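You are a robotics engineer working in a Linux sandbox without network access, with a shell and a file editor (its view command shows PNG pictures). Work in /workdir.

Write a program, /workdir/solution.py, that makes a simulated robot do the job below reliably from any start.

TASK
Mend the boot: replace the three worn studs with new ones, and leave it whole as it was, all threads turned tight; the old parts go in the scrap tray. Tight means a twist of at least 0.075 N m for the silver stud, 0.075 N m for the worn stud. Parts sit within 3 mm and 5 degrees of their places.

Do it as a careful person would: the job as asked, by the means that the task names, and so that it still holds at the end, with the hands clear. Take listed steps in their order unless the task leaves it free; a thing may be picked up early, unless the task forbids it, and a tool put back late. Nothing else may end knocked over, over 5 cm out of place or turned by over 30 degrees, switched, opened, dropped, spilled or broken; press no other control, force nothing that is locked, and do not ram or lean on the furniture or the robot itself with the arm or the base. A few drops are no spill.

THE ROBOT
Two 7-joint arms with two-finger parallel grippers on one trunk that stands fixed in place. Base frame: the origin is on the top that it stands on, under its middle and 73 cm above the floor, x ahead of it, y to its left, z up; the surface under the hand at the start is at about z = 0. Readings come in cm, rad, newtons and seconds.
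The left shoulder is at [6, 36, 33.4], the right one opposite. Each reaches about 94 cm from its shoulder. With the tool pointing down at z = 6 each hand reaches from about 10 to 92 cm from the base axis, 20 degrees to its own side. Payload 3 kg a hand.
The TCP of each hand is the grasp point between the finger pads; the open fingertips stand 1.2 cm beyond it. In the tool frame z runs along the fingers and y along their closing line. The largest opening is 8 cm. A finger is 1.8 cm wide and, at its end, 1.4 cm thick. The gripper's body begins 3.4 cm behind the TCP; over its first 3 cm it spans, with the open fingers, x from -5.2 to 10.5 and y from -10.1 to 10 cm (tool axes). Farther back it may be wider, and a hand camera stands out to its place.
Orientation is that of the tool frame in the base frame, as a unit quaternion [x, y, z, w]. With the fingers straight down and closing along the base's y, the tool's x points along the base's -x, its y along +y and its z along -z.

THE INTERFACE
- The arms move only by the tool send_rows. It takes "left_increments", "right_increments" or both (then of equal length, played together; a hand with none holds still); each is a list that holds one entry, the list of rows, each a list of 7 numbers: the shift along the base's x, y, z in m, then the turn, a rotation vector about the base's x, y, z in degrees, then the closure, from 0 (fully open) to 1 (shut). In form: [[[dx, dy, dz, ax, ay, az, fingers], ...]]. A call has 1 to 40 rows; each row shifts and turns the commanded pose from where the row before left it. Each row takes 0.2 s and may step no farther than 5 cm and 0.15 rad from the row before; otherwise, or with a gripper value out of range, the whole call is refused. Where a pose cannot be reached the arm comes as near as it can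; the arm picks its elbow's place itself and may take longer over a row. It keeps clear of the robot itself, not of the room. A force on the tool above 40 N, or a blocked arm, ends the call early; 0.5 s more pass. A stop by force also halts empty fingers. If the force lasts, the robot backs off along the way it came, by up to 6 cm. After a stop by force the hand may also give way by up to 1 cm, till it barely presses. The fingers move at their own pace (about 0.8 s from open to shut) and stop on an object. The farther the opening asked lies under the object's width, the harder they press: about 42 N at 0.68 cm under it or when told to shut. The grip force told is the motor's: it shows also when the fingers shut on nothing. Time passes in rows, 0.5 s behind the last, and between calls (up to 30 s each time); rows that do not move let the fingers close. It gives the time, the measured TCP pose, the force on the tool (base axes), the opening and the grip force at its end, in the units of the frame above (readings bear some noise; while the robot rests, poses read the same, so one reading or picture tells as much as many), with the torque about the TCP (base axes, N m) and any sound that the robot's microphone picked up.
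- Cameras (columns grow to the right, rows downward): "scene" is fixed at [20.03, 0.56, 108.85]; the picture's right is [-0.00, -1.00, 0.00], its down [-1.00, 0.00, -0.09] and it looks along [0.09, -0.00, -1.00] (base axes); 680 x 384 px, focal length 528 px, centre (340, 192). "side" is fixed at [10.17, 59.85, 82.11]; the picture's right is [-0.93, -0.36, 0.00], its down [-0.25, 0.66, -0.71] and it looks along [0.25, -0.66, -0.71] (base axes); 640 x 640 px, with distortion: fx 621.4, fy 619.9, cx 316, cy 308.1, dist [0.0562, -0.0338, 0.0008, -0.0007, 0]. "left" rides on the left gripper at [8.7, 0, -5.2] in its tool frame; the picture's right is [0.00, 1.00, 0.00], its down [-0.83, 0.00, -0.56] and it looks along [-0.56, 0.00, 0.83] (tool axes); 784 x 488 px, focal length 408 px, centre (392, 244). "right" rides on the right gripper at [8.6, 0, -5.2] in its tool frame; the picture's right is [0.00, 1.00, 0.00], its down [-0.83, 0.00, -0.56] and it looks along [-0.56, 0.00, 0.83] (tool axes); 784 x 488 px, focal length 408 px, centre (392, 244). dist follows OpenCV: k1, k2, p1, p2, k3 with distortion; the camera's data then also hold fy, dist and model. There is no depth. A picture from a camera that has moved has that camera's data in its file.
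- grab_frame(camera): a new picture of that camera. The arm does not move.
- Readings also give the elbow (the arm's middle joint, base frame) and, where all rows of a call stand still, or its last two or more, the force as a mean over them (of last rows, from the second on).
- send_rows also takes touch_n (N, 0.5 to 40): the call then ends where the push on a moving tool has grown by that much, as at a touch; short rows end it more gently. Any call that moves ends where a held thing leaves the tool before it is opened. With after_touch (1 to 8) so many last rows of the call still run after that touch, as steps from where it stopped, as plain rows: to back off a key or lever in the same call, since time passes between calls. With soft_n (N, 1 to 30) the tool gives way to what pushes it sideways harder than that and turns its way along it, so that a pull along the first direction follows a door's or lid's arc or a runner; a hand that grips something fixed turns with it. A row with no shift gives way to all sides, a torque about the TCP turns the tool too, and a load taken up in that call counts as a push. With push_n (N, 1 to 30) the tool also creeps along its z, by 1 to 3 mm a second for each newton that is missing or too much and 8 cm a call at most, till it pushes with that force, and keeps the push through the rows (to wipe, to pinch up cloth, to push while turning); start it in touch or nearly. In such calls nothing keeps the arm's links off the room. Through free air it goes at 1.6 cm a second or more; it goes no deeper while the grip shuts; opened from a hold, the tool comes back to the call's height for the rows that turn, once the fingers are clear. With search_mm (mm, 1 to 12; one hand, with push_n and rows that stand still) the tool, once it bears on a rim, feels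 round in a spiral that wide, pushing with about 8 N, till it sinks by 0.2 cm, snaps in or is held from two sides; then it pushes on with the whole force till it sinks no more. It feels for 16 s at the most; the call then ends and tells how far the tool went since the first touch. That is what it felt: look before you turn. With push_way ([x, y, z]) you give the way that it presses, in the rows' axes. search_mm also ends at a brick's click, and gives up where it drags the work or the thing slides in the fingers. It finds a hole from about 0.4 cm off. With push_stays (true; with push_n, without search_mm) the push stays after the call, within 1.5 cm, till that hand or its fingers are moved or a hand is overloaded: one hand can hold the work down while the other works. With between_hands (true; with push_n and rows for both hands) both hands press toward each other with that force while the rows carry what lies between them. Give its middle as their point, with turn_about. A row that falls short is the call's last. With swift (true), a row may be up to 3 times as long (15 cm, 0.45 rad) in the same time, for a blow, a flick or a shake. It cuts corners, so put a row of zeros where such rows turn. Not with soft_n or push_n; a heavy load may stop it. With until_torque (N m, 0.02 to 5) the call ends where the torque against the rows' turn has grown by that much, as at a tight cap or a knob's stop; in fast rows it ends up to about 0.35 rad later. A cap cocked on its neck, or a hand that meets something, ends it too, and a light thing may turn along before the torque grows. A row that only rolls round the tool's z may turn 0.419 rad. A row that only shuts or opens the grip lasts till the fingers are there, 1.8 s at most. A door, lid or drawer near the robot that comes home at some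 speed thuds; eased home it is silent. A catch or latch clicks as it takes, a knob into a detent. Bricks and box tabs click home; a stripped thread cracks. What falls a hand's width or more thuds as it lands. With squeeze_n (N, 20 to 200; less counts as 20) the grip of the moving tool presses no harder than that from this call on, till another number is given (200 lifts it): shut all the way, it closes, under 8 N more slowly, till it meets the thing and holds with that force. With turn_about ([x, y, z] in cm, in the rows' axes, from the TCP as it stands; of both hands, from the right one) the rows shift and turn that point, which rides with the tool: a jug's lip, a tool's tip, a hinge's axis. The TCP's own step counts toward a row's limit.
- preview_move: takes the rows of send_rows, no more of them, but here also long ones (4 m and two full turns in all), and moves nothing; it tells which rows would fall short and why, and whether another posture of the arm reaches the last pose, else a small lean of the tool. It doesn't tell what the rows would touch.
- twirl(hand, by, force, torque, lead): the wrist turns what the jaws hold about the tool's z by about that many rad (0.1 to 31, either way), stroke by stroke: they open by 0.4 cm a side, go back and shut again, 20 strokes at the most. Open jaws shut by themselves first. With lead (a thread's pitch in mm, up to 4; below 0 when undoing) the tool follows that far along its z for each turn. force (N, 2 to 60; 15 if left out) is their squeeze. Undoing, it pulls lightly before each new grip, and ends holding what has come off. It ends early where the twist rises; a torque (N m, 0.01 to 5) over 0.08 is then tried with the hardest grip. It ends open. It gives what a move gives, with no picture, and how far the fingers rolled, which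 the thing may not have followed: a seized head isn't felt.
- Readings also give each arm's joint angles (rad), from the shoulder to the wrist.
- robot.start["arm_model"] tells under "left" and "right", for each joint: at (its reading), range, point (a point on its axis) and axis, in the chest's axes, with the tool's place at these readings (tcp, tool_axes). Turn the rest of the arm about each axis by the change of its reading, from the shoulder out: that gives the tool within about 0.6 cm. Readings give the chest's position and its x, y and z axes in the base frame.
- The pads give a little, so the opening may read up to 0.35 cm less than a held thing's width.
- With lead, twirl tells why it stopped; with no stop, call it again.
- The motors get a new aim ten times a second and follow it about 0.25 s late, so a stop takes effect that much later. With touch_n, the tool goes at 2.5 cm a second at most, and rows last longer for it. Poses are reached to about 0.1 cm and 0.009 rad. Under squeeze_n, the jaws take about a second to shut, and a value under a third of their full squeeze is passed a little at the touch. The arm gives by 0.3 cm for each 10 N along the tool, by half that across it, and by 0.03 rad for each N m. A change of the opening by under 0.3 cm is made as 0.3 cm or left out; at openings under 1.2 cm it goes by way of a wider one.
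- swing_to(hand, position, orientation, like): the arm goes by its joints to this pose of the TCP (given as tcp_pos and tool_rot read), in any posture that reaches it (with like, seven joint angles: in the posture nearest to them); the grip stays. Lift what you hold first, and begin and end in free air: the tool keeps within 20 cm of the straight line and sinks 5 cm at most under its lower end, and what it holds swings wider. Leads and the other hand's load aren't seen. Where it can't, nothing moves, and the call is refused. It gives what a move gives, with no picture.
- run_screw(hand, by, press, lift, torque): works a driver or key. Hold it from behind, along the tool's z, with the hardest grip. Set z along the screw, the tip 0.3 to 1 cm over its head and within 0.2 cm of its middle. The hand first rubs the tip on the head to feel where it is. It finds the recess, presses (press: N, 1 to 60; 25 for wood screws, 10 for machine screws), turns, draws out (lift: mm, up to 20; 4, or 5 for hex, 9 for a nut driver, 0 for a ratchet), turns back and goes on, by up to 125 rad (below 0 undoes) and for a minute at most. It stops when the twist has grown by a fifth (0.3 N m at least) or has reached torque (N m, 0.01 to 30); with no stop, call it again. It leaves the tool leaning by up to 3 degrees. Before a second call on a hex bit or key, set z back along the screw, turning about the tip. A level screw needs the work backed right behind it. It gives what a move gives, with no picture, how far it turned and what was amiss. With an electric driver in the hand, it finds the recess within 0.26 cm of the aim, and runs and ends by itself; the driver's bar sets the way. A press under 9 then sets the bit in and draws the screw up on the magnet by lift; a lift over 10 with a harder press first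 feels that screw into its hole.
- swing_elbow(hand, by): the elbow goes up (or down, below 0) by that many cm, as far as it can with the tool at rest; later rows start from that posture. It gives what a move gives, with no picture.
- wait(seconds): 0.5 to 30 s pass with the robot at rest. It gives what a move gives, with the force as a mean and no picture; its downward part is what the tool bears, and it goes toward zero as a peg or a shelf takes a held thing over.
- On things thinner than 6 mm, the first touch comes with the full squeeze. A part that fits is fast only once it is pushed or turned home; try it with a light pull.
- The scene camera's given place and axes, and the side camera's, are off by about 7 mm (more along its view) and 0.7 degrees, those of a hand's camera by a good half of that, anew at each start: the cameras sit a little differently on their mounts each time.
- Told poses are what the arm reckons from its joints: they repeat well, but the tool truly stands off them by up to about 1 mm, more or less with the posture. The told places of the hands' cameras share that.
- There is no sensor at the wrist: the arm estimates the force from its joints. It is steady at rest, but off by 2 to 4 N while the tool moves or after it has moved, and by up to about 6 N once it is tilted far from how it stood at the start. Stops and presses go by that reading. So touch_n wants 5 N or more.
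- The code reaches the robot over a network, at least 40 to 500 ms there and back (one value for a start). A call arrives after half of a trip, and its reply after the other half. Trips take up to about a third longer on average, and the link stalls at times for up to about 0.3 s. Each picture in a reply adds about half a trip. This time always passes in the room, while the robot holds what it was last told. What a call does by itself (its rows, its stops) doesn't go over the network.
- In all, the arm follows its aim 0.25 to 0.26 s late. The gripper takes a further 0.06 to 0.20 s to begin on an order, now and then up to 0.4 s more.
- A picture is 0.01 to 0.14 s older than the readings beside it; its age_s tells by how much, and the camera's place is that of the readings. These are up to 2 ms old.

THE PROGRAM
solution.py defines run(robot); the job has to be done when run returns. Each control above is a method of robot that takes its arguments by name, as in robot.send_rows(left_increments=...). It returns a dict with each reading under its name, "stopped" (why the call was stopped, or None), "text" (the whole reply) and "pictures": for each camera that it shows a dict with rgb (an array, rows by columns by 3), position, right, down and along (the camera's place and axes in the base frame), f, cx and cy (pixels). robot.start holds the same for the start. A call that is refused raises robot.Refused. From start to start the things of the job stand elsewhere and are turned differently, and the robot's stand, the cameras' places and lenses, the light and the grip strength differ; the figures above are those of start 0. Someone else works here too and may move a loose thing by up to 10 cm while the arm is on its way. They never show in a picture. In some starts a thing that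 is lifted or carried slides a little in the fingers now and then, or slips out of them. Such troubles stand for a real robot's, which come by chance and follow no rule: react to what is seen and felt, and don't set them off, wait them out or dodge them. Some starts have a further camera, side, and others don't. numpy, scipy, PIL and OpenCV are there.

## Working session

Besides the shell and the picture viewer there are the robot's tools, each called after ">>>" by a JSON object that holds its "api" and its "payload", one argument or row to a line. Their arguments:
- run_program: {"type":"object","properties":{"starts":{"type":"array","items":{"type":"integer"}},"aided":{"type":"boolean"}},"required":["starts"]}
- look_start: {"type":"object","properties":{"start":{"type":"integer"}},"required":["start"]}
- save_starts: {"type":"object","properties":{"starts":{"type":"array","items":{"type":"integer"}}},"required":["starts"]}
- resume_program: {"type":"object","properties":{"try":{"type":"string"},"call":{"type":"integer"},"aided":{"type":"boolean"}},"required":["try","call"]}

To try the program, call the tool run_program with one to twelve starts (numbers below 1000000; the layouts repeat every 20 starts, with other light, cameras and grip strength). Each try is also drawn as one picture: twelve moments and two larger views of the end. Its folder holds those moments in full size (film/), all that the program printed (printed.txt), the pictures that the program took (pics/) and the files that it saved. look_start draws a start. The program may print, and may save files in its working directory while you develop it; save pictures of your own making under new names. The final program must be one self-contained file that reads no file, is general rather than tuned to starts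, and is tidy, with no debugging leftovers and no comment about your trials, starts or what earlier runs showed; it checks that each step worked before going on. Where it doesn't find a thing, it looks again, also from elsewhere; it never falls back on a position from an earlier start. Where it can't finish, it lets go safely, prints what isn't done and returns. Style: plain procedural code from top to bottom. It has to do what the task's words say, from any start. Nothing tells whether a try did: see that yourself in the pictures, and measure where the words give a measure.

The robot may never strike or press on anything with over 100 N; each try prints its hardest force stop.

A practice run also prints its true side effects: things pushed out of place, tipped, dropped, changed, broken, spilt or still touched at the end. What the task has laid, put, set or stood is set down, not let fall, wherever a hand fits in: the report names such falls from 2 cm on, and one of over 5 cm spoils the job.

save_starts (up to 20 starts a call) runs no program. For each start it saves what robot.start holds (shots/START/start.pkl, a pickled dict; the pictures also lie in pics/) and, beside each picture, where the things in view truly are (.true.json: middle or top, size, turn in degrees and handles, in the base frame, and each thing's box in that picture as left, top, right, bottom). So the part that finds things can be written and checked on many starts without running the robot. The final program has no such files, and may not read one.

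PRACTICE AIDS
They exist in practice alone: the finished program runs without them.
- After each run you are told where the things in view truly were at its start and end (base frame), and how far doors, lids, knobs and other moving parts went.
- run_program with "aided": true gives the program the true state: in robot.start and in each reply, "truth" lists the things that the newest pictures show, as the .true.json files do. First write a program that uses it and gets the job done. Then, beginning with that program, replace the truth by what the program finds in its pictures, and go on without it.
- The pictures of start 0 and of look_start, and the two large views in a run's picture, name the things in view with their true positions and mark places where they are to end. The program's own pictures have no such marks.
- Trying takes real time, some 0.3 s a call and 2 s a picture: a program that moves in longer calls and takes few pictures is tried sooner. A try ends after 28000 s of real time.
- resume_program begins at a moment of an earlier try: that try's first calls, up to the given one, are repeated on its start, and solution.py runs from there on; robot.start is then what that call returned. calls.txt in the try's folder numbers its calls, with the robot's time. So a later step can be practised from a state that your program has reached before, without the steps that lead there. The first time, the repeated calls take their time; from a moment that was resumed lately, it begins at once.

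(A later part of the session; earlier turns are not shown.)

View /workdir/tmp/m0.png

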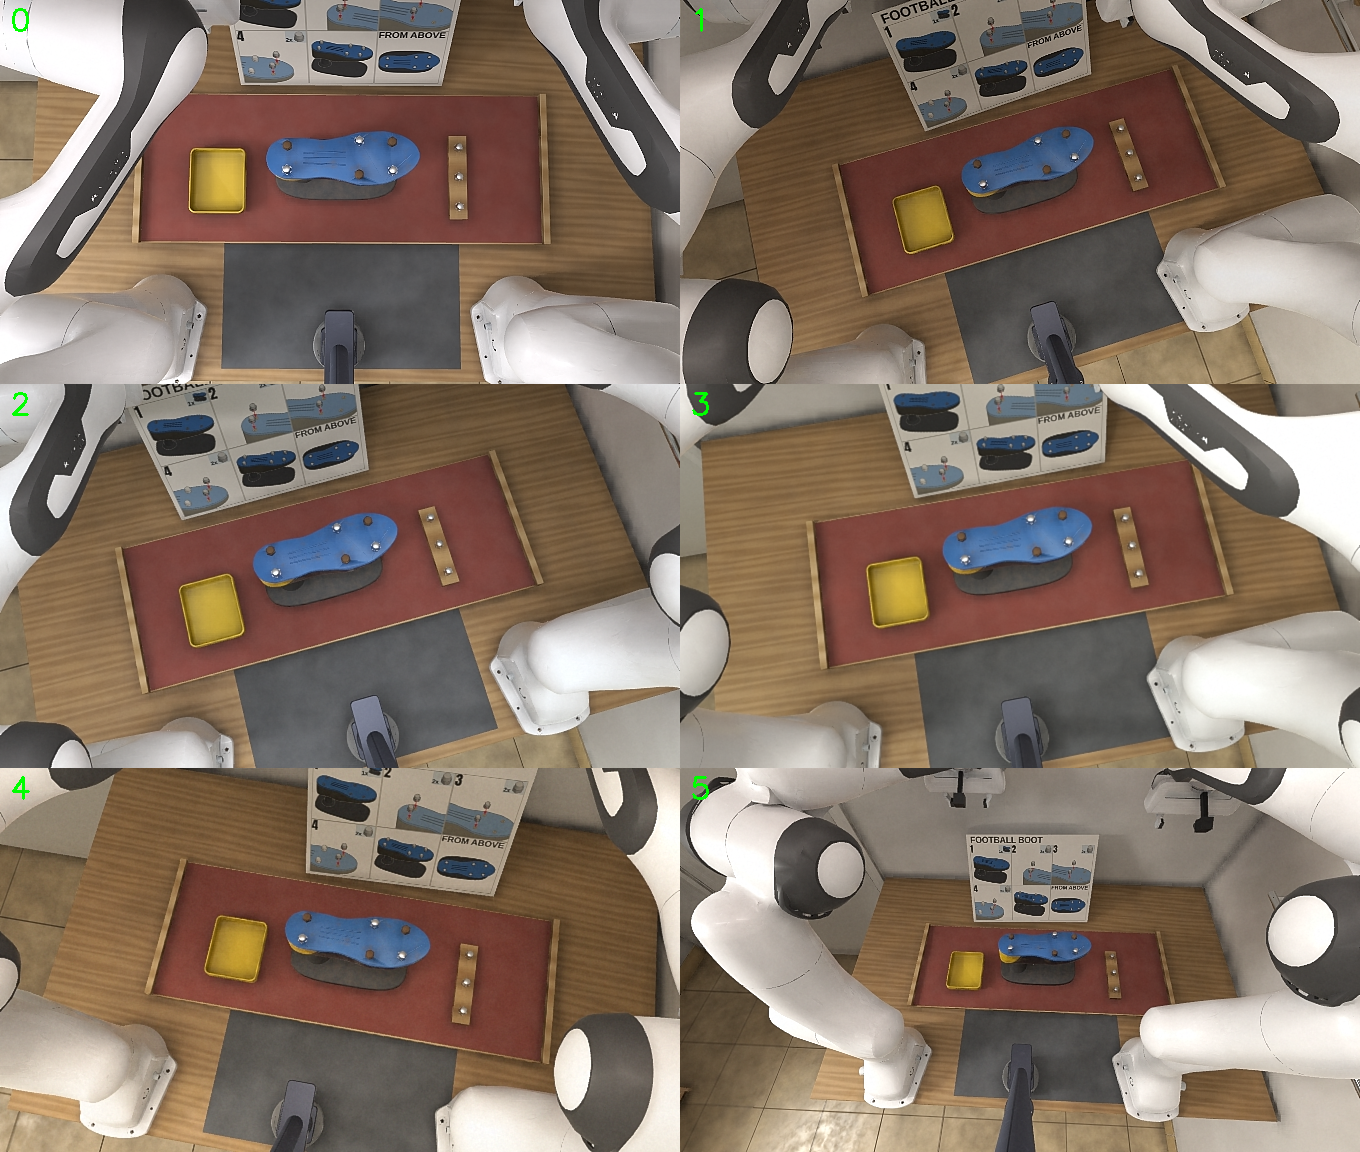

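View /workdir/tmp/m1.png

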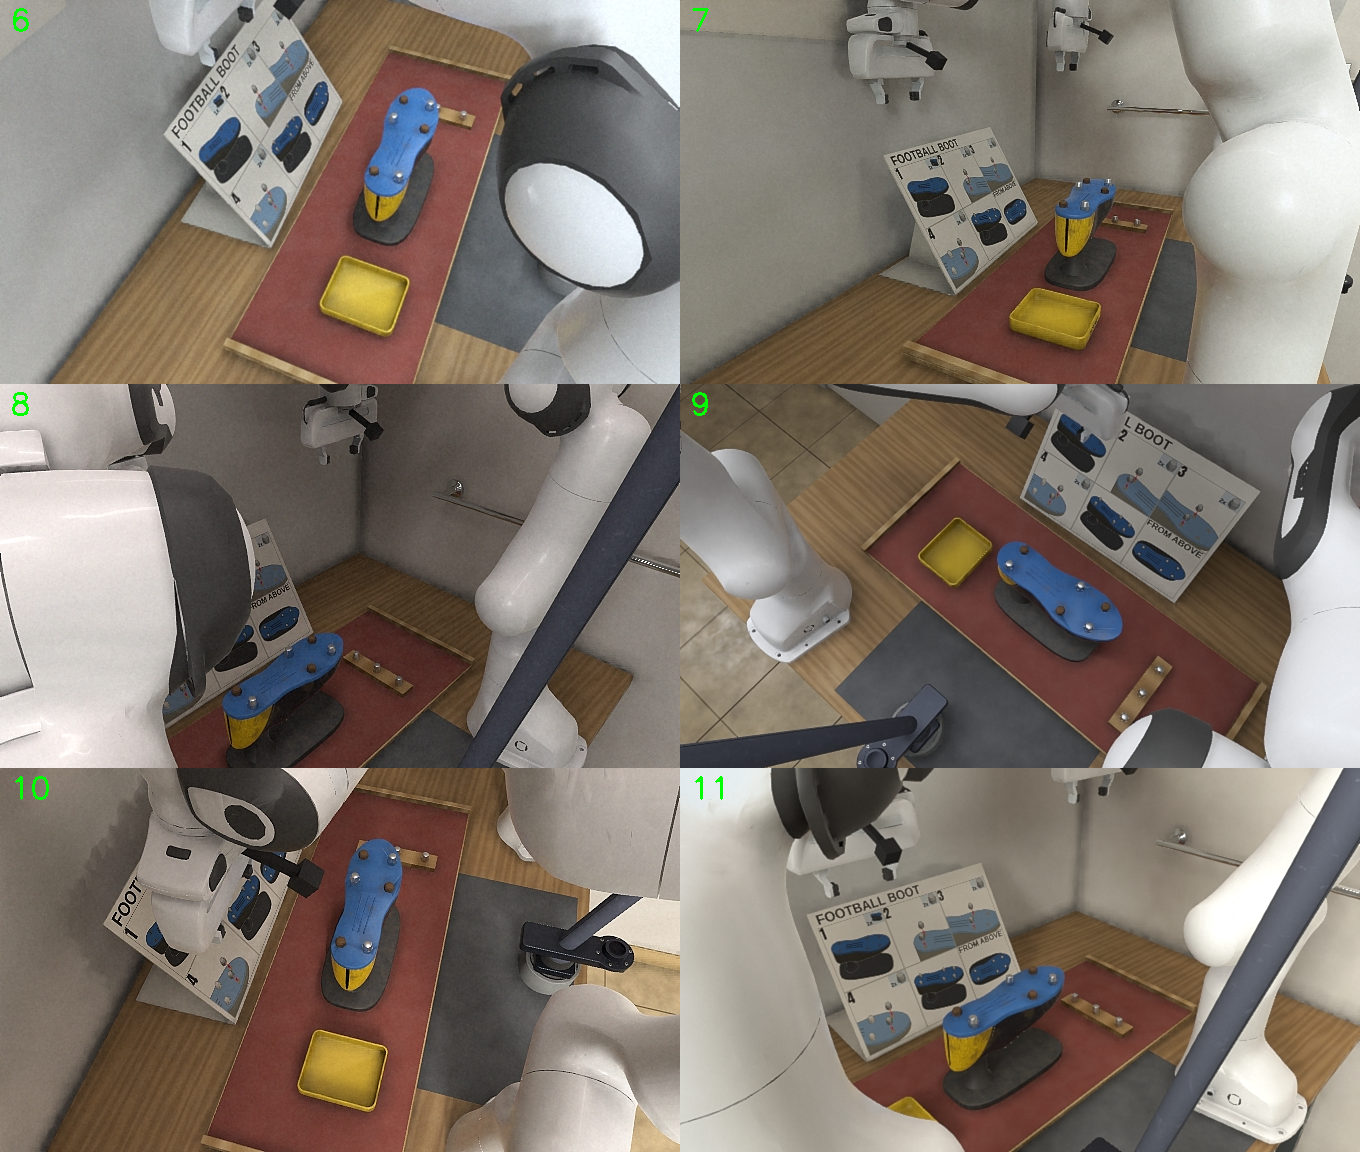

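View /workdir/tmp/m2.png

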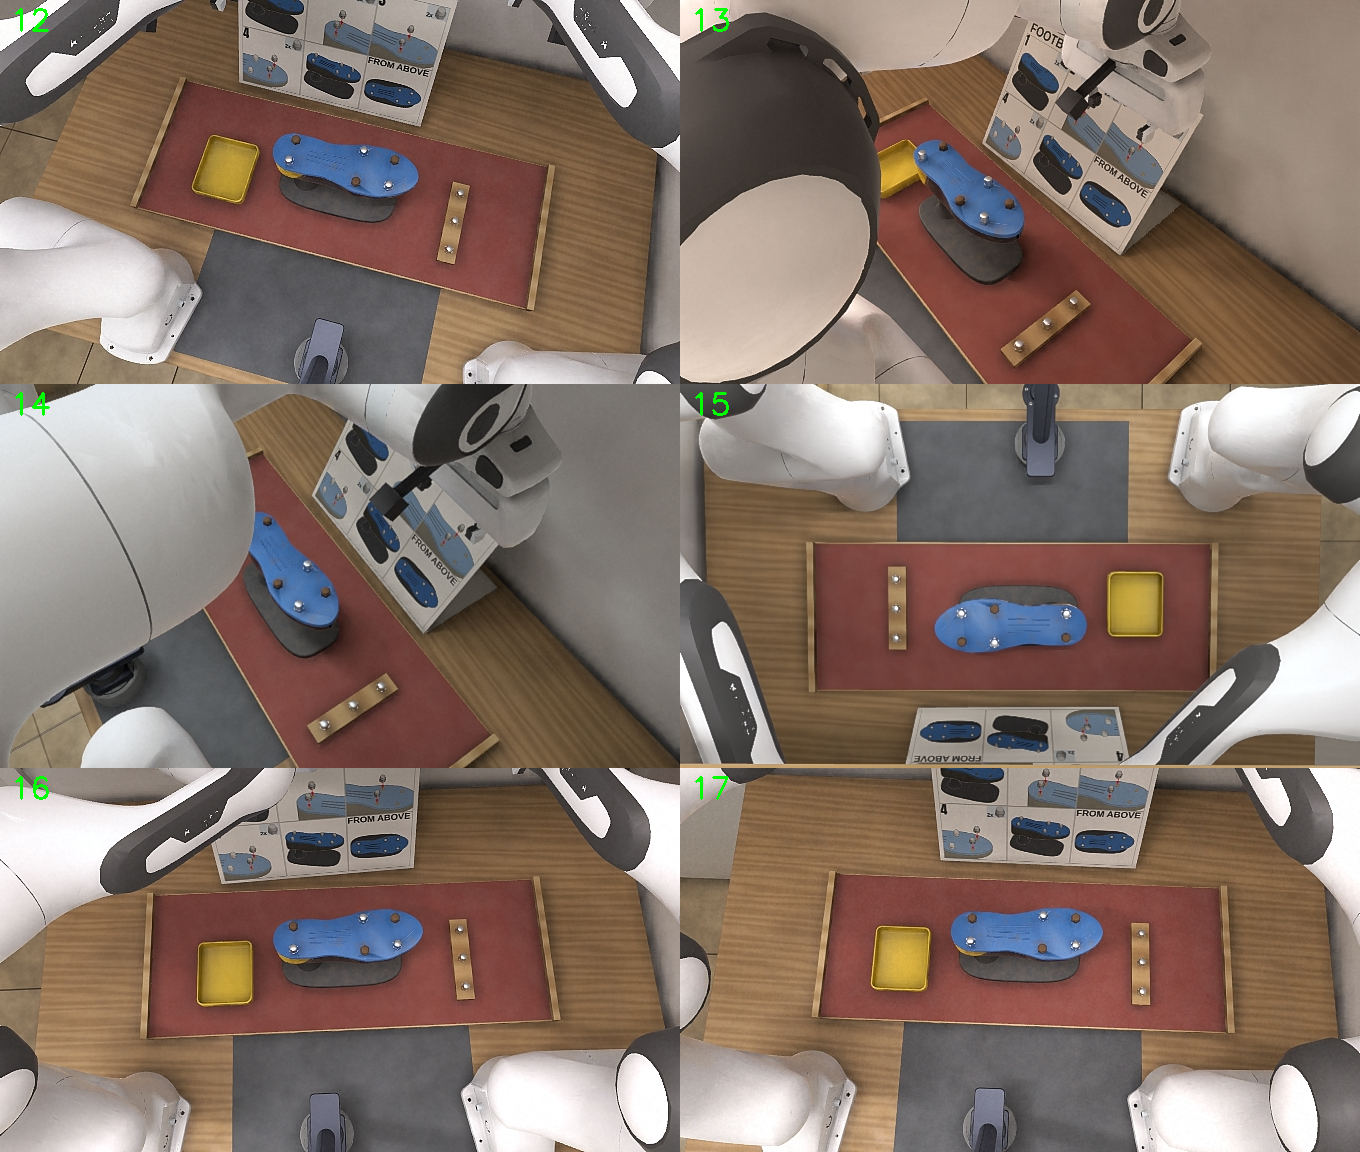

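```bash
cd /workdir; python3 -c "
import json,glob
for s in range(20):
    T={}
    for f in glob.glob(f'shots/{s}/pics/*.true.json'):
        for t in json.load(open(f))['things']:
            T[(t['name'],tuple(t.get('centre',t.get('top'))))]=t
    print('---',s)
    print(' | '.join(f\"{k[0]} {k[1]} {t['size'] if 'stud' not in k[0] else ''} y{t['yaw']}\" for k,t in sorted(T.items()) if 'stud' not in k[0]))
    print(' '.join(f\"{k[0][0]}{k[1]}\" for k,t in sorted(T.items()) if 'stud' in k[0]).replace(', ',','), set((tuple(t['size']),t['yaw']) for k,t in T.items() if 'stud' in k[0]))
"
```

```text
--- 0
football boot leaflet (62.1, -0.3, 13.3) [42.0, 19.3, 26.5] y-90.0 | mounted football boot (34.5, -0.4, 9.0) [27.1, 12.4, 15.5] y-90.0 | scrap tray (32.0, 24.5, 1.6) [10.4, 12.4] y-90.0
s(27.0,-24.0,3.0) s(32.3,-9.1,17.3) s(32.3,9.3,17.3) s(33.0,-24.0,3.0) s(37.5,-3.3,17.3) s(39.0,-24.0,3.0) w(31.6,-3.3,17.0) w(36.6,9.3,17.0) w(37.4,-9.1,17.0) {((1.6, 1.8, 1.8), -90.0), ((1.6, 1.8, 2.4), -90.0)}
--- 1
football boot leaflet (63.3, -6.2, 13.3) [42.0, 19.3, 26.5] y-87.0 | mounted football boot (34.5, -5.4, 9.0) [27.1, 12.4, 15.5] y-90.0 | scrap tray (32.0, 19.5, 1.6) [10.4, 12.4] y-90.0
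s(27.0,-29.0,3.0) s(32.3,-14.1,17.3) s(32.4,4.3,17.3) s(33.0,-29.0,3.0) s(37.5,-8.3,17.3) s(39.0,-29.0,3.0) w(31.6,-8.3,17.0) w(36.7,4.3,17.0) w(37.4,-14.1,17.0) {((1.6, 1.8, 1.8), -90.0), ((1.6, 1.8, 2.4), -90.0)}
--- 2
football boot leaflet (63.3, 6.2, 13.3) [42.0, 19.3, 26.5] y-89.0 | scrap tray (32.0, 24.5, 1.6) [10.4, 12.4] y-90.0 | scrap tray (32.0, 24.5, 2.5) [11.0, 13.0, 2.5] y-90.0
s(27.0,-24.0,3.0) s(32.3,-9.1,17.3) s(32.3,9.3,17.3) s(33.0,-24.0,3.0) s(37.5,-3.3,17.3) s(39.0,-24.0,3.0) w(31.6,-3.3,17.0) w(36.6,9.3,17.0) w(37.4,-9.1,17.0) {((1.6, 1.8, 1.8), -90.0), ((1.6, 1.8, 2.4), -90.0)}
--- 3
football boot leaflet (62.3, -7.0, 13.3) [42.0, 19.3, 26.5] y-89.0 | mounted football boot (34.5, -5.4, 9.0) [27.1, 12.4, 15.5] y-90.0 | scrap tray (32.0, 19.5, 1.6) [10.4, 12.4] y-90.0
s(27.0,-29.0,3.0) s(32.3,-14.1,17.3) s(32.4,4.3,17.3) s(33.0,-29.0,3.0) s(37.5,-8.3,17.3) s(39.0,-29.0,3.0) w(31.6,-8.3,17.0) w(36.7,4.3,17.0) w(37.4,-14.1,17.0) {((1.6, 1.8, 1.8), -90.0), ((1.6, 1.8, 2.4), -90.0)}
--- 4
football boot leaflet (62.9, -11.9, 13.3) [42.0, 19.3, 26.5] y-88.0 | scrap tray (32.0, 19.5, 1.6) [10.4, 12.4] y-90.0
s(27.0,-29.0,3.0) s(32.3,-14.1,17.3) s(32.4,4.3,17.3) s(33.0,-29.0,3.0) s(37.5,-8.3,17.3) s(39.0,-29.0,3.0) w(31.6,-8.3,17.0) w(36.7,4.3,17.0) w(37.4,-14.1,17.0) {((1.6, 1.8, 1.8), -90.0), ((1.6, 1.8, 2.4), -90.0)}
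--- 5
football boot leaflet (63.5, -0.9, 13.3) [42.0, 19.3, 26.5] y-88.0 | scrap tray (32.0, 19.5, 1.6) [10.4, 12.4] y-90.0
s(27.0,-29.0,3.0) s(32.3,-14.1,17.3) s(32.3,4.3,17.3) s(33.0,-29.0,3.0) s(37.5,-8.3,17.3) s(39.0,-29.0,3.0) w(31.6,-8.3,17.0) w(36.6,4.3,17.0) w(37.4,-14.1,17.0) {((1.6, 1.8, 1.8), -90.0), ((1.6, 1.8, 2.4), -90.0)}
--- 6
football boot leaflet (62.9, -4.2, 13.3) [42.0, 19.3, 26.5] y-87.0 | mounted football boot (34.5, -5.4, 9.0) [27.1, 12.4, 15.5] y-90.0 | scrap tray (32.0, 19.5, 1.6) [10.4, 12.4] y-90.0
s(27.0,-29.0,3.0) s(32.3,-14.1,17.3) s(32.4,4.3,17.3) s(33.0,-29.0,3.0) s(37.5,-8.3,17.3) s(39.0,-29.0,3.0) w(31.6,-8.3,17.0) w(36.7,4.3,17.0) w(37.4,-14.1,17.0) {((1.6, 1.8, 1.8), -90.0), ((1.6, 1.8, 2.4), -90.0)}
--- 7
football boot leaflet (62.8, -2.4, 13.3) [42.0, 19.3, 26.5] y-89.0 | mounted football boot (34.5, -5.4, 9.0) [27.1, 12.4, 15.5] y-90.0 | scrap tray (32.0, 19.5, 1.6) [10.4, 12.4] y-90.0
s(27.0,-29.0,3.0) s(32.3,-14.1,17.3) s(32.3,4.3,17.3) s(33.0,-29.0,3.0) s(37.5,-8.3,17.3) w(31.6,-8.3,17.0) w(36.6,4.3,17.0) w(37.4,-14.1,17.0) {((1.6, 1.8, 1.8), -90.0), ((1.6, 1.8, 2.4), -90.0)}
--- 8
mounted football boot (34.5, -5.4, 9.0) [27.1, 12.4, 15.5] y-90.0 | scrap tray (32.0, 19.5, 1.6) [10.4, 12.4] y-90.0
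s(27.0,-29.0,3.0) s(32.3,-14.1,17.3) s(32.3,4.3,17.3) s(33.0,-29.0,3.0) s(37.5,-8.3,17.3) s(39.0,-29.0,3.0) w(31.6,-8.3,17.0) w(36.6,4.3,17.0) w(37.4,-14.1,17.0) {((1.6, 1.8, 1.8), -90.0), ((1.6, 1.8, 2.4), -90.0)}
--- 9
football boot leaflet (62.8, -2.2, 13.3) [42.0, 19.3, 26.5] y-88.0 | mounted football boot (34.5, -5.4, 9.0) [27.1, 12.4, 15.5] y-90.0 | scrap tray (32.0, 19.5, 1.6) [10.4, 12.4] y-90.0 | scrap tray (32.0, 19.5, 2.5) [11.0, 13.0, 2.5] y-90.0
s(27.0,-29.0,3.0) s(32.3,-14.1,17.3) s(32.4,4.3,17.3) s(33.0,-29.0,3.0) s(37.5,-8.3,17.3) s(39.0,-29.0,3.0) w(31.6,-8.3,17.0) w(36.7,4.3,17.0) w(37.4,-14.1,17.0) {((1.6, 1.8, 1.8), -90.0), ((1.6, 1.8, 2.4), -90.0)}
--- 10
football boot leaflet (62.5, 4.8, 13.3) [42.0, 19.3, 26.5] y-89.0 | mounted football boot (34.5, 4.6, 9.0) [27.1, 12.4, 15.5] y-90.0 | red work board (35.0, 4.5, 1.2) [84.0, 31.0, 2.4] y-90.0 | scrap tray (32.0, 29.5, 1.6) [10.4, 12.4] y-90.0 | scrap tray (32.0, 29.5, 2.5) [11.0, 13.0, 2.5] y-90.0
s(27.0,-19.0,3.0) s(32.3,-4.1,17.3) s(32.4,14.3,17.3) s(33.0,-19.0,3.0) s(37.5,1.7,17.3) s(39.0,-19.0,3.0) w(31.6,1.7,17.0) w(36.7,14.3,17.0) w(37.4,-4.1,17.0) {((1.6, 1.8, 1.8), -90.0), ((1.6, 1.8, 2.4), -90.0)}
--- 11
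football boot leaflet (64.1, -12.4, 13.3) [42.0, 19.3, 26.5] y-90.0 | mounted football boot (34.5, -10.4, 9.0) [27.1, 12.4, 15.5] y-90.0 | red work board (35.0, -10.5, 1.2) [84.0, 31.0, 2.4] y-90.0 | scrap tray (32.0, 14.5, 1.6) [10.4, 12.4] y-90.0 | scrap tray (32.0, 14.5, 2.5) [11.0, 13.0, 2.5] y-90.0
s(27.0,-34.0,3.0) s(32.3,-19.1,17.3) s(32.4,-0.7,17.3) s(33.0,-34.0,3.0) s(37.5,-13.3,17.3) s(39.0,-34.0,3.0) w(31.6,-13.3,17.0) w(36.7,-0.7,17.0) w(37.4,-19.1,17.0) {((1.6, 1.8, 1.8), -90.0), ((1.6, 1.8, 2.4), -90.0)}
--- 12
football boot leaflet (62.7, 12.9, 13.3) [42.0, 19.3, 26.5] y-91.0 | mounted football boot (34.5, 4.6, 9.0) [27.1, 12.4, 15.5] y-90.0 | scrap tray (32.0, 29.5, 1.6) [10.4, 12.4] y-90.0 | scrap tray (32.0, 29.5, 2.5) [11.0, 13.0, 2.5] y-90.0
s(27.0,-19.0,3.0) s(32.3,-4.1,17.3) s(32.4,14.3,17.3) s(33.0,-19.0,3.0) s(37.5,1.7,17.3) s(39.0,-19.0,3.0) w(31.6,1.7,17.0) w(36.7,14.3,17.0) w(37.4,-4.1,17.0) {((1.6, 1.8, 1.8), -90.0), ((1.6, 1.8, 2.4), -90.0)}
--- 13
football boot leaflet (62.7, -5.2, 13.3) [42.0, 19.3, 26.5] y-88.0 | mounted football boot (34.5, -5.4, 9.0) [27.1, 12.4, 15.5] y-90.0 | red work board (35.0, -5.5, 1.2) [84.0, 31.0, 2.4] y-90.0 | scrap tray (32.0, 19.5, 1.6) [10.4, 12.4] y-90.0
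s(27.0,-29.0,3.0) s(32.3,-14.1,17.3) s(32.4,4.3,17.3) s(33.0,-29.0,3.0) s(37.5,-8.3,17.3) s(39.0,-29.0,3.0) w(31.6,-8.3,17.0) w(36.7,4.3,17.0) w(37.4,-14.1,17.0) {((1.6, 1.8, 1.8), -90.0), ((1.6, 1.8, 2.4), -90.0)}
--- 14
football boot leaflet (62.7, -3.5, 13.3) [42.0, 19.3, 26.5] y-91.0 | mounted football boot (34.5, -5.4, 9.0) [27.1, 12.4, 15.5] y-90.0 | scrap tray (32.0, 19.5, 1.6) [10.4, 12.4] y-90.0
s(27.0,-29.0,3.0) s(32.3,-14.1,17.3) s(32.3,4.3,17.3) s(33.0,-29.0,3.0) s(37.5,-8.3,17.3) s(39.0,-29.0,3.0) w(31.6,-8.3,17.0) w(36.6,4.3,17.0) w(37.4,-14.1,17.0) {((1.6, 1.8, 1.8), -90.0), ((1.6, 1.8, 2.4), -90.0)}
--- 15
football boot leaflet (63.6, -4.2, 13.3) [42.0, 19.3, 26.5] y-90.0 | mounted football boot (34.5, -5.4, 9.0) [27.1, 12.4, 15.5] y-90.0 | scrap tray (32.0, 19.5, 1.6) [10.4, 12.4] y-90.0
s(27.0,-29.0,3.0) s(32.3,-14.1,17.3) s(32.4,4.3,17.3) s(33.0,-29.0,3.0) s(37.5,-8.3,17.3) s(39.0,-29.0,3.0) w(31.6,-8.3,17.0) w(36.7,4.3,17.0) w(37.4,-14.1,17.0) {((1.6, 1.8, 1.8), -90.0), ((1.6, 1.8, 2.4), -90.0)}
--- 16
football boot leaflet (63.1, 0.4, 13.3) [42.0, 19.3, 26.5] y-87.0 | mounted football boot (34.5, -5.4, 9.0) [27.1, 12.4, 15.5] y-90.0 | red work board (35.0, -5.5, 1.2) [84.0, 31.0, 2.4] y-90.0 | scrap tray (32.0, 19.5, 1.6) [10.4, 12.4] y-90.0 | scrap tray (32.0, 19.5, 2.5) [11.0, 13.0, 2.5] y-90.0
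s(27.0,-29.0,3.0) s(32.3,-14.1,17.3) s(32.4,4.3,17.3) s(33.0,-29.0,3.0) s(37.5,-8.3,17.3) s(39.0,-29.0,3.0) w(31.6,-8.3,17.0) w(36.7,4.3,17.0) w(37.4,-14.1,17.0) {((1.6, 1.8, 1.8), -90.0), ((1.6, 1.8, 2.4), -90.0)}
--- 17
football boot leaflet (64.0, -7.6, 13.3) [42.0, 19.3, 26.5] y-90.0 | scrap tray (32.0, 19.5, 1.6) [10.4, 12.4] y-90.0
s(27.0,-29.0,3.0) s(32.3,-14.1,17.3) s(32.3,4.3,17.3) s(33.0,-29.0,3.0) s(37.5,-8.3,17.3) s(39.0,-29.0,3.0) w(31.6,-8.3,17.0) w(36.6,4.3,17.0) w(37.4,-14.1,17.0) {((1.6, 1.8, 1.8), -90.0), ((1.6, 1.8, 2.4), -90.0)}
--- 18
football boot leaflet (62.7, -1.4, 13.3) [42.0, 19.3, 26.5] y-92.0 | mounted football boot (34.5, -0.4, 9.0) [27.1, 12.4, 15.5] y-90.0 | red work board (35.0, -0.5, 1.2) [84.0, 31.0, 2.4] y-90.0 | scrap tray (32.0, 24.5, 1.6) [10.4, 12.4] y-90.0 | scrap tray (32.0, 24.5, 2.5) [11.0, 13.0, 2.5] y-90.0
s(27.0,-24.0,3.0) s(32.3,-9.1,17.3) s(32.4,9.3,17.3) s(33.0,-24.0,3.0) s(37.5,-3.3,17.3) s(39.0,-24.0,3.0) w(31.6,-3.3,17.0) w(36.7,9.3,17.0) w(37.4,-9.1,17.0) {((1.6, 1.8, 1.8), -90.0), ((1.6, 1.8, 2.4), -90.0)}
--- 19
football boot leaflet (62.7, -11.3, 13.3) [42.0, 19.3, 26.5] y-88.0 | mounted football boot (34.5, -5.4, 9.0) [27.1, 12.4, 15.5] y-90.0 | scrap tray (32.0, 19.5, 1.6) [10.4, 12.4] y-90.0
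s(27.0,-29.0,3.0) s(32.3,-14.1,17.3) s(32.4,4.3,17.3) s(33.0,-29.0,3.0) s(37.5,-8.3,17.3) s(39.0,-29.0,3.0) w(31.6,-8.3,17.0) w(36.7,4.3,17.0) w(37.4,-14.1,17.0) {((1.6, 1.8, 1.8), -90.0), ((1.6, 1.8, 2.4), -90.0)}
```

```bash
cd /workdir; cat > lib0.py <<'EOF'
import numpy as np, pickle
from scipy.spatial.transform import Rotation as Rot
DOWN = Rot.from_quat([0,1,0,0])
S = {}
def upd(r):
    S['r']=r
    return r
def pose(h):
    r=S['r']; return np.array(r[h+'_tcp_pos'],float), Rot.from_quat(r[h+'_tool_rot'])
def ori(yaw=0,pitch=0):
    return Rot.from_euler('z',yaw,degrees=True)*Rot.from_euler('y',pitch,degrees=True)*DOWN
def rows_to(h,p,R,g,step=4.0,astep=0.14):
    p0,R0=pose(h)
    d=np.array(p,float)-p0; w=(R*R0.inv()).as_rotvec()
    n=int(max(1,np.ceil(np.linalg.norm(d)/step),np.ceil(np.linalg.norm(w)/astep)))
    return [[*(d/n/100),*np.degrees(w/n),g] for _ in range(n)]
def go(robot,h,p,R,g=0,step=4.0,**k):
    rows=rows_to(h,p,R,g,step)
    for i in range(0,len(rows),40):
        r=upd(robot.send_rows(**{h+'_increments':[[list(map(float,x)) for x in rows[i:i+40]]]},**k))
    p1,R1=pose(h)
    print('go',h,np.round(p,2),'->',p1,'rot err',np.round(np.degrees((R1*R.inv()).as_rotvec()),2),r['stopped'],'t',r['clock'],'F',r[h+'_wrist_force'],'w',r[h+'_width'],'q',r[h+'_joint angles'])
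    return r
def short(r,h='right'):
    t=r['text']
    print('   |'+' | '.join(l for l in t.split('\n') if not l.startswith(('left_' if h=='right' else 'right_','chest'))))
EOF
cat lib0.py > solution.py; cat >> solution.py <<'EOF'
def run(robot):
    upd(robot.start)
    print([k for k in dir(robot) if not k.startswith('_')])
    print(robot.start['truth'])
    r=go(robot,'left',[35,50,42],ori())
    print(r.keys()); print(r['text']); print(list(r['pictures']))
    for p,R in [([40,-10,42],ori(0,-15)),([35,-5,40],ori(0,20)),([35,0,26],ori()),([37.4,-9.1,22],ori()),([37.4,-9.1,22],ori(60)),([37.4,-9.1,22],ori(-60)),([33,-24,26],ori()),([33,-24,8],ori()),([33,-24,28],ori()),([32,24.5,28],ori()),([32,24.5,10],ori())]:
        go(robot,'right',p,R)
        r=robot.grab_frame(camera='right')
    print(r.keys()); print(r['text'])
    print(r['truth'])
EOF
```

```text
(no output)
```

>>> {"api": "run_program", "payload": {
  "starts": [0],
  "aided": true
}}

```text
start 0: the program ran to its end; ended at 28 s after 23 calls; force stops 0; side effects: none; picture: runs/002_start0/film.png
truly, at the start (base frame, cm): silver stud middle [32.3, 9.3, 17.3], turned -90.0 degrees; silver stud middle [27.0, -24.0, 3.0], turned -90.0 degrees; silver stud middle [33.0, -24.0, 3.0], turned -90.0 degrees; silver stud middle [37.5, -3.3, 17.3], turned -90.0 degrees; silver stud middle [32.3, -9.1, 17.3], turned -90.0 degrees; silver stud middle [39.0, -24.0, 3.0], turned -90.0 degrees; worn stud middle [36.6, 9.3, 17.0], turned -90.0 degrees; worn stud middle [31.6, -3.3, 17.0], turned -90.0 degrees; worn stud middle [37.4, -9.1, 17.0], turned -90.0 degrees; scrap tray top [32.0, 24.5, 1.6], turned -90.0 degrees; mounted football boot middle [34.5, -0.4, 9.0], turned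 -90.0 degrees; football boot leaflet middle [62.1, -0.3, 13.3], turned -90.0 degrees
truly, at the end (base frame, cm): silver stud middle [32.3, 9.3, 17.3], turned -90.0 degrees; silver stud middle [27.0, -24.0, 3.0], turned -90.0 degrees; silver stud middle [33.0, -24.0, 3.0], turned -90.0 degrees; silver stud middle [37.5, -3.3, 17.3], turned -90.0 degrees; silver stud middle [32.3, -9.1, 17.3], turned -90.0 degrees; worn stud middle [36.6, 9.3, 17.0], turned -90.0 degrees; worn stud middle [31.6, -3.3, 17.0], turned -90.0 degrees; worn stud middle [37.4, -9.1, 17.0], turned -90.0 degrees; scrap tray top [32.0, 24.5, 1.6], turned -90.0 degrees; scrap tray middle [32.0, 24.5, 2.5], turned -90.0 degrees; mounted football boot middle [34.5, -0.4, 9.0], turned -90.0 degrees; red work board middle [35.0, -0.5, 1.2], turned -90.0 degrees; football boot leaflet middle [62.1, -0.3, 13.3], turned -90.0 degrees
3 -0.23] None t 20.2 F [-0.7, -0.7, -0.1] w 7.99 q [-0.239, -0.063, 0.733, 3.026, 0.243, 0.171, 0.258]
go right [ 33 -24  28] -> [ 32.93 -24.02  27.94] rot err [ 0.23 -0.46 -0.11] None t 22.1 F [0.3, 0.7, 0.0] w 7.99 q [-0.019, -0.859, 0.457, 2.892, 0.391, 1.079, 0.103]
go right [32.  24.5 28. ] -> [31.99 24.5  27.99] rot err [-0.11  0.34  0.11] None t 25.7 F [0.2, -0.3, -1.3] w 7.99 q [0.375, 0.59, 0.967, 1.662, -0.513, 1.173, 1.47]
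go right [32.  24.5 10. ] -> [32.03 24.53  9.99] rot err [-0.11  0.    0.11] None t 27.6 F [-0.4, -0.3, -0.3] w 7.99 q [0.483, 0.843, 0.787, 1.733, -0.745, 0.895, 1.595]
dict_keys(['stopped', 'text', 'taken', 'truth', 'pictures'])
taken
[{'name': 'silver stud', 'centre': [32.3, 9.3, 17.3], 'size': [1.6, 1.8, 2.4], 'yaw': -90.0, 'tilt': 0, 'foot_top_z': [16.1, 18.5]}, {'name': 'silver stud', 'centre': [27.0, -24.0, 3.0], 'size': [1.6, 1.8, 2.4], 'yaw': -90.0, 'tilt': 0, 'foot_top_z': [1.8, 4.2]}, {'name': 'silver stud', 'centre': [33.0, -24.0, 3.0], 'size': [1.6, 1.8, 2.4], 'yaw': -90.0, 'tilt': 0, 'foot_top_z': [1.8, 4.2]}, {'name': 'silver stud', 'centre': [37.5, -3.3, 17.3], 'size': [1.6, 1.8, 2.4], 'yaw': -90.0, 'tilt': 0, 'foot_top_z': [16.1, 18.5]}, {'name': 'silver stud', 'centre': [32.3, -9.1, 17.3], 'size': [1.6, 1.8, 2.4], 'yaw': -90.0, 'tilt': 0, 'foot_top_z': [16.1, 18.5]}, {'name': 'silver stud', 'centre': [39.0, -24.0, 3.0], 'size': [1.6, 1.8, 2.4], 'yaw': -90.0, 'tilt': 0, 'foot_top_z': [1.8, 4.2]}, {'name': 'worn stud', 'centre': [36.6, 9.3, 17.0], 'size': [1.6, 1.8, 1.8], 'yaw': -90.0, 'tilt': 0, 'foot_top_z': [16.1, 17.9]}, {'name': 'worn stud', 'centre': [31.6, -3.3, 17.0], 'size': [1.6, 1.8, 1.8], 'yaw': -90.0, 'tilt': 0, 'foot_top_z': [16.1, 17.9]}, {'name': 'worn stud', 'centre': [37.4, -9.1, 17.0], 'size': [1.6, 1.8, 1.8], 'yaw': -90.0, 'tilt': 0, 'foot_top_z': [16.1, 17.9]}, {'name': 'scrap tray', 'top': [32.0, 24.5, 1.6], 'size': [10.4, 12.4], 'yaw': -90.0}, {'name': 'scrap tray', 'centre': [32.0, 24.5, 2.5], 'size': [11.0, 13.0, 2.5], 'yaw': -90.0, 'tilt': 0, 'foot_top_z': [1.2, 3.7]}, {'name': 'mounted football boot', 'centre': [34.5, -0.4, 9.0], 'size': [27.1, 12.4, 15.5], 'yaw': -90.0, 'tilt': 0, 'foot_top_z': [1.2, 16.7]}, {'name': 'red work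 board', 'centre': [35.0, -0.5, 1.2], 'size': [84.0, 31.0, 2.4], 'yaw': -90.0, 'tilt': 0, 'foot_top_z': [0.0, 2.4]}, {'name': 'football boot leaflet', 'centre': [62.1, -0.3, 13.3], 'size': [42.0, 19.3, 26.5], 'yaw': -90.0, 'tilt': 0, 'foot_top_z': [0.0, 26.5]}]
```

```bash
cd /workdir; ls runs/002_start0 runs/002_start0/pics; cut -c1-400 runs/002_start0/printed.txt | grep -v "^\[{"; cat runs/002_start0/calls.txt | cut -c1-200 | head -8
```

```text
runs/002_start0:
calls.txt
film
film.png
pics
printed.txt
solution.py

runs/002_start0/pics:
000_left.json
000_left.png
000_right.json
000_right.png
000_scene.json
000_scene.png
000_side.json
000_side.png
003_right.json
003_right.png
006_right.json
006_right.png
008_right.json
008_right.png
010_right.json
010_right.png
013_right.json
013_right.png
015_right.json
015_right.png
018_right.json
018_right.png
020_right.json
020_right.png
022_right.json
022_right.png
025_right.json
025_right.png
027_right.json
027_right.png
['Refused', 'start']
go left [35 50 42] -> [34.91 50.04 42.01] rot err [-0.23 -0.23  0.  ] None t 2.3 F [-0.2, -1.5, -0.8] w 7.99 q [-0.059, -0.806, -0.295, 2.522, -0.211, 1.405, -0.234]
dict_keys(['stopped', 'text', 'clock', 'left_tcp_pos', 'left_tool_rot', 'left_wrist_force', 'left_wrist_torque', 'left_width', 'left_finger_force', 'left_joint angles', 'left_elbow', 'right_tcp_pos', 'right_tool_rot', 'right_wrist_force', 'right_wrist_torque', 'right_width', 'right_finger_force', 'right_joint angles', 'right_elbow', "left joints allow a turn about the tool's z of", 'chest position
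clock: 2.3
left_tcp_pos: [34.91, 50.04, 42.01]
left_tool_rot: [0.0, 1.0, -0.002, 0.002]
left_wrist_force: [-0.2, -1.5, -0.8]
left_wrist_torque: [0.01, -0.16, 0.05]
left_width: 7.99
left_finger_force: 0.1
left_joint angles: [-0.059, -0.806, -0.295, 2.522, -0.211, 1.405, -0.234]
left_elbow: [-11.5, 37.41, 61.02]
right_tcp_pos: [52.24, -28.42, 41.78]
right_tool_rot: [0.0, 1.0, 0.0, 0.0]
right_wrist_force: [0.6, 0.0, -0.2]
right_wrist_torque: [-0.04, 0.08, 0.08]
right_width: 7.99
right_finger_force: 0.0
right_joint angles: [0.075, -0.29, 0.079, 2.161, 0.023, 1.269, 0.141]
right_elbow: [4.79, -35.41, 65.99]
left joints allow a turn about the tool's z of: [4.363, -3.665]
chest position: [-0.03, -0.01, 33.39]
chest axes: [[1.0, 0.0001, 0.0], [-0.0001, 1.0, 0.0], [0.0, 0.0, 1.0]]
[]
go right [ 40 -10  42] -> [39.95 -9.97 42.02] rot err [-0.11 -0.17 -0.01] None t 4.1 F [-0.1, 0.0, -0.5] w 7.99 q [0.237, -0.59, 0.408, 2.433, 0.082, 1.04, 0.572]
go right [35 -5 40] -> [34.96 -5.03 40.07] rot err [0.13 0.04 0.09] None t 6.0 F [0.9, -1.0, 0.4] w 7.99 q [0.293, -0.276, 0.375, 2.138, 0.307, 1.55, 0.586]
go right [35  0 26] -> [ 3.502e+01 -1.000e-02  2.598e+01] rot err [-0.11  0.23 -0.23] None t 7.8 F [-0.7, -0.4, 0.7] w 7.99 q [0.321, -0.185, 0.567, 2.447, 0.133, 0.859, 0.796]
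go right [37.4 -9.1 22. ] -> [37.47 -9.19 21.92] rot err [ 0.23 -0.23  0.34] None t 9.4 F [-0.9, 0.0, 1.2] w 7.99 q [0.272, -0.251, 0.449, 2.648, 0.164, 0.723, 0.579]
go right [37.4 -9.1 22. ] -> [37.35 -9.05 22.02] rot err [-0.14 -0.21  0.  ] None t 11.9 F [1.0, -0.2, -1.1] w 7.99 q [0.407, -0.239, 0.314, 2.646, 0.103, 0.724, -0.414]
go right [37.4 -9.1 22. ] -> [37.39 -9.07 22.  ] rot err [-0.21 -0.14 -0.41] None t 15.8 F [-0.1, 0.1, -0.5] w 7.99 q [0.136, -0.269, 0.592, 2.641, 0.218, 0.738, 1.602]
go right [ 33 -24  26] -> [ 32.9  -23.98  25.99] rot err [0.23 0.23 0.46] None t 18.2 F [-0.7, 0.4, -0.2] w 7.99 q [0.302, -0.75, 0.129, 2.932, 0.113, 0.96, 0.325]
go right [ 33 -24   8] -> [ 33.08 -24.     8.04] rot err [-0.23  0.23 -0.23] None t 20.2 F [-0.7, -0.7, -0.1] w 7.99 q [-0.239, -0.063, 0.733, 3.026, 0.243, 0.171, 0.258]
go right [ 33 -24  28] -> [ 32.93 -24.02  27.94] rot err [ 0.23 -0.46 -0.11] None t 22.1 F [0.3, 0.7, 0.0] w 7.99 q [-0.019, -0.859, 0.457, 2.892, 0.391, 1.079, 0.103]
go right [32.  24.5 28. ] -> [31.99 24.5  27.99] rot err [-0.11  0.34  0.11] None t 25.7 F [0.2, -0.3, -1.3] w 7.99 q [0.375, 0.59, 0.967, 1.662, -0.513, 1.173, 1.47]
go right [32.  24.5 10. ] -> [32.03 24.53  9.99] rot err [-0.11  0.    0.11] None t 27.6 F [-0.4, -0.3, -0.3] w 7.99 q [0.483, 0.843, 0.787, 1.733, -0.745, 0.895, 1.595]
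dict_keys(['stopped', 'text', 'taken', 'truth', 'pictures'])
taken
1 2.3 s send_rows
2 4.1 s send_rows
3 4.2 s grab_frame
4 6.0 s send_rows
5 6.1 s grab_frame
6 7.8 s send_rows
7 8.1 s grab_frame
8 9.4 s send_rows
```

View /workdir/runs/002_start0/pics/003_right.png

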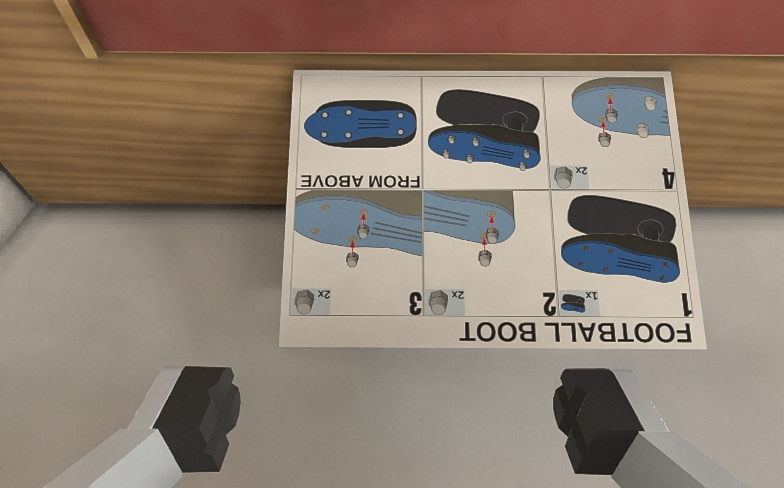

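View /workdir/runs/002_start0/pics/006_right.png

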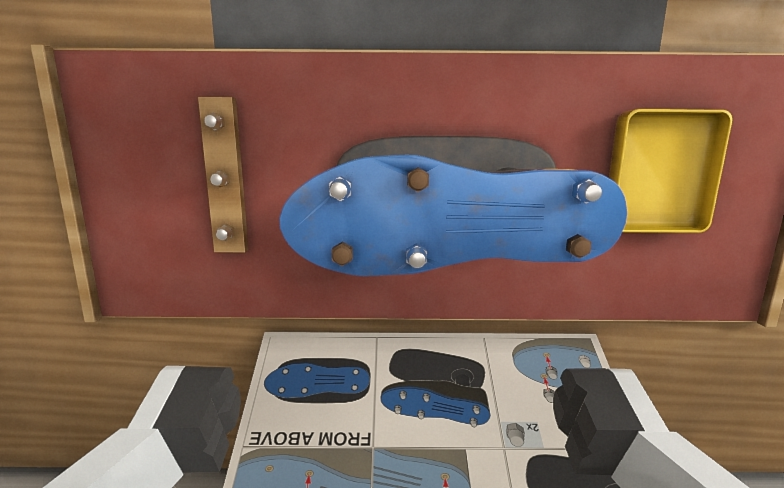

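View /workdir/runs/002_start0/pics/008_right.png

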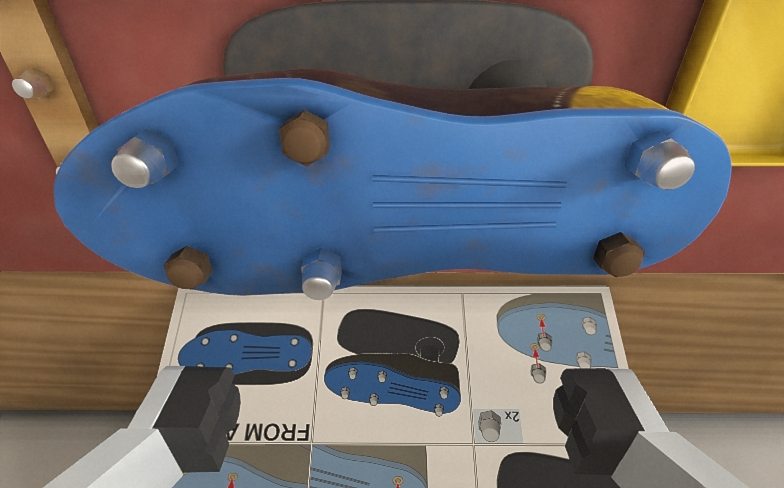

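View /workdir/runs/002_start0/pics/010_right.png

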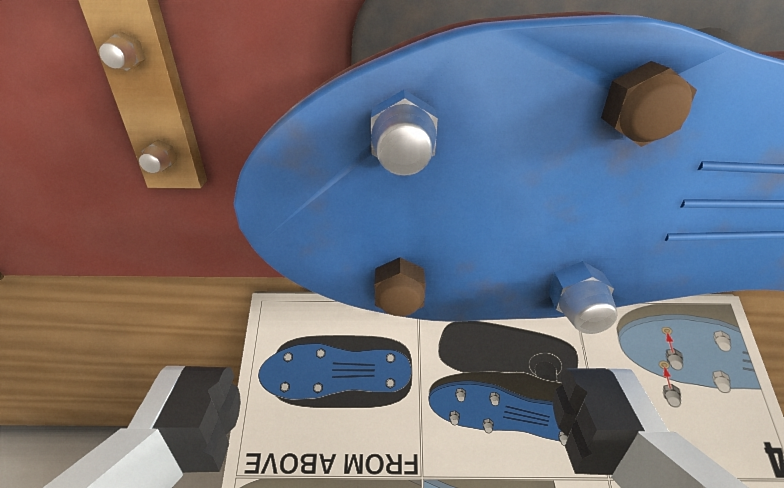

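View /workdir/runs/002_start0/pics/020_right.png

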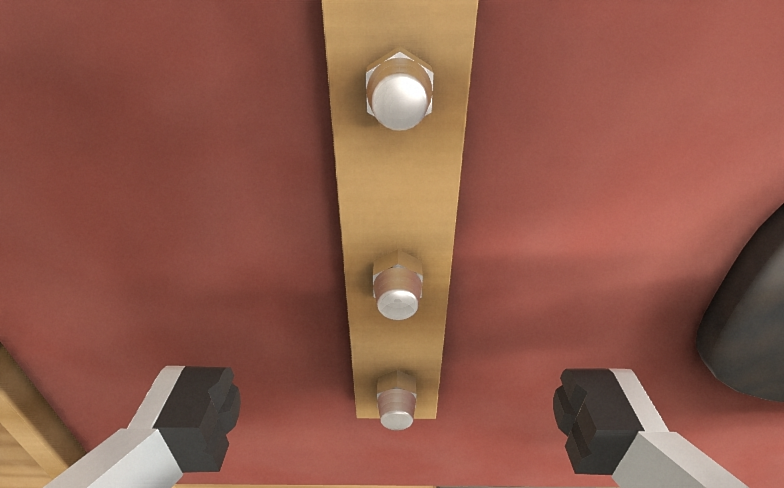

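View /workdir/runs/002_start0/pics/027_right.png

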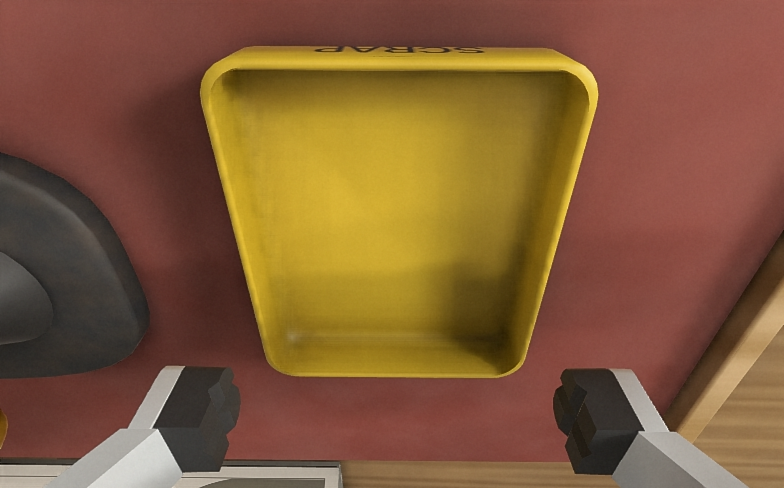

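```bash
cd /workdir; cat >> lib0.py <<'EOF'
def fine(robot,h,p,R,g):
    for i in range(3):
        r=go(robot,h,p,R,g)
        p1,R1=pose(h)
        if np.linalg.norm(p1-p)<0.03: break
    return r
def still(robot,h,g,n=1,**k):
    r=upd(robot.send_rows(**{h+'_increments':[[[0,0,0,0,0,0,g]]*n]},**k)); short(r,h); return r
def studs(robot):
    r=robot.grab_frame(camera='right')
    print([ (t['name'][0],t['centre'],t['yaw'],t['tilt']) for t in r.get('truth',[]) if 'stud' in t['name']])
np.set_printoptions(suppress=True)
EOF
cat lib0.py > solution.py; cat >> solution.py <<'EOF'
def run(robot):
    upd(robot.start)
    go(robot,'left',[35,50,42],ori())
    go(robot,'right',[36.65,9.3,40],ori())
    g=1-3.0/8
    go(robot,'right',[36.65,9.3,21],ori(),g)
    studs(robot)
    fine(robot,'right',[36.65,9.3,18.1],ori(),g)
    studs(robot)
    r=still(robot,'right',1,1,squeeze_n=20)
    studs(robot)
    for i in range(4):
        r=upd(robot.twirl(hand='right',by=-6.28,force=20,lead=-1.0)); short(r)
        studs(robot)
        if r['right_finger_force']>5: break
    p,R=pose('right')
    go(robot,'right',p+[0,0,3],R,1 if r['right_finger_force']>5 else g)
    studs(robot)
EOF
```

```text
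(no output)
```

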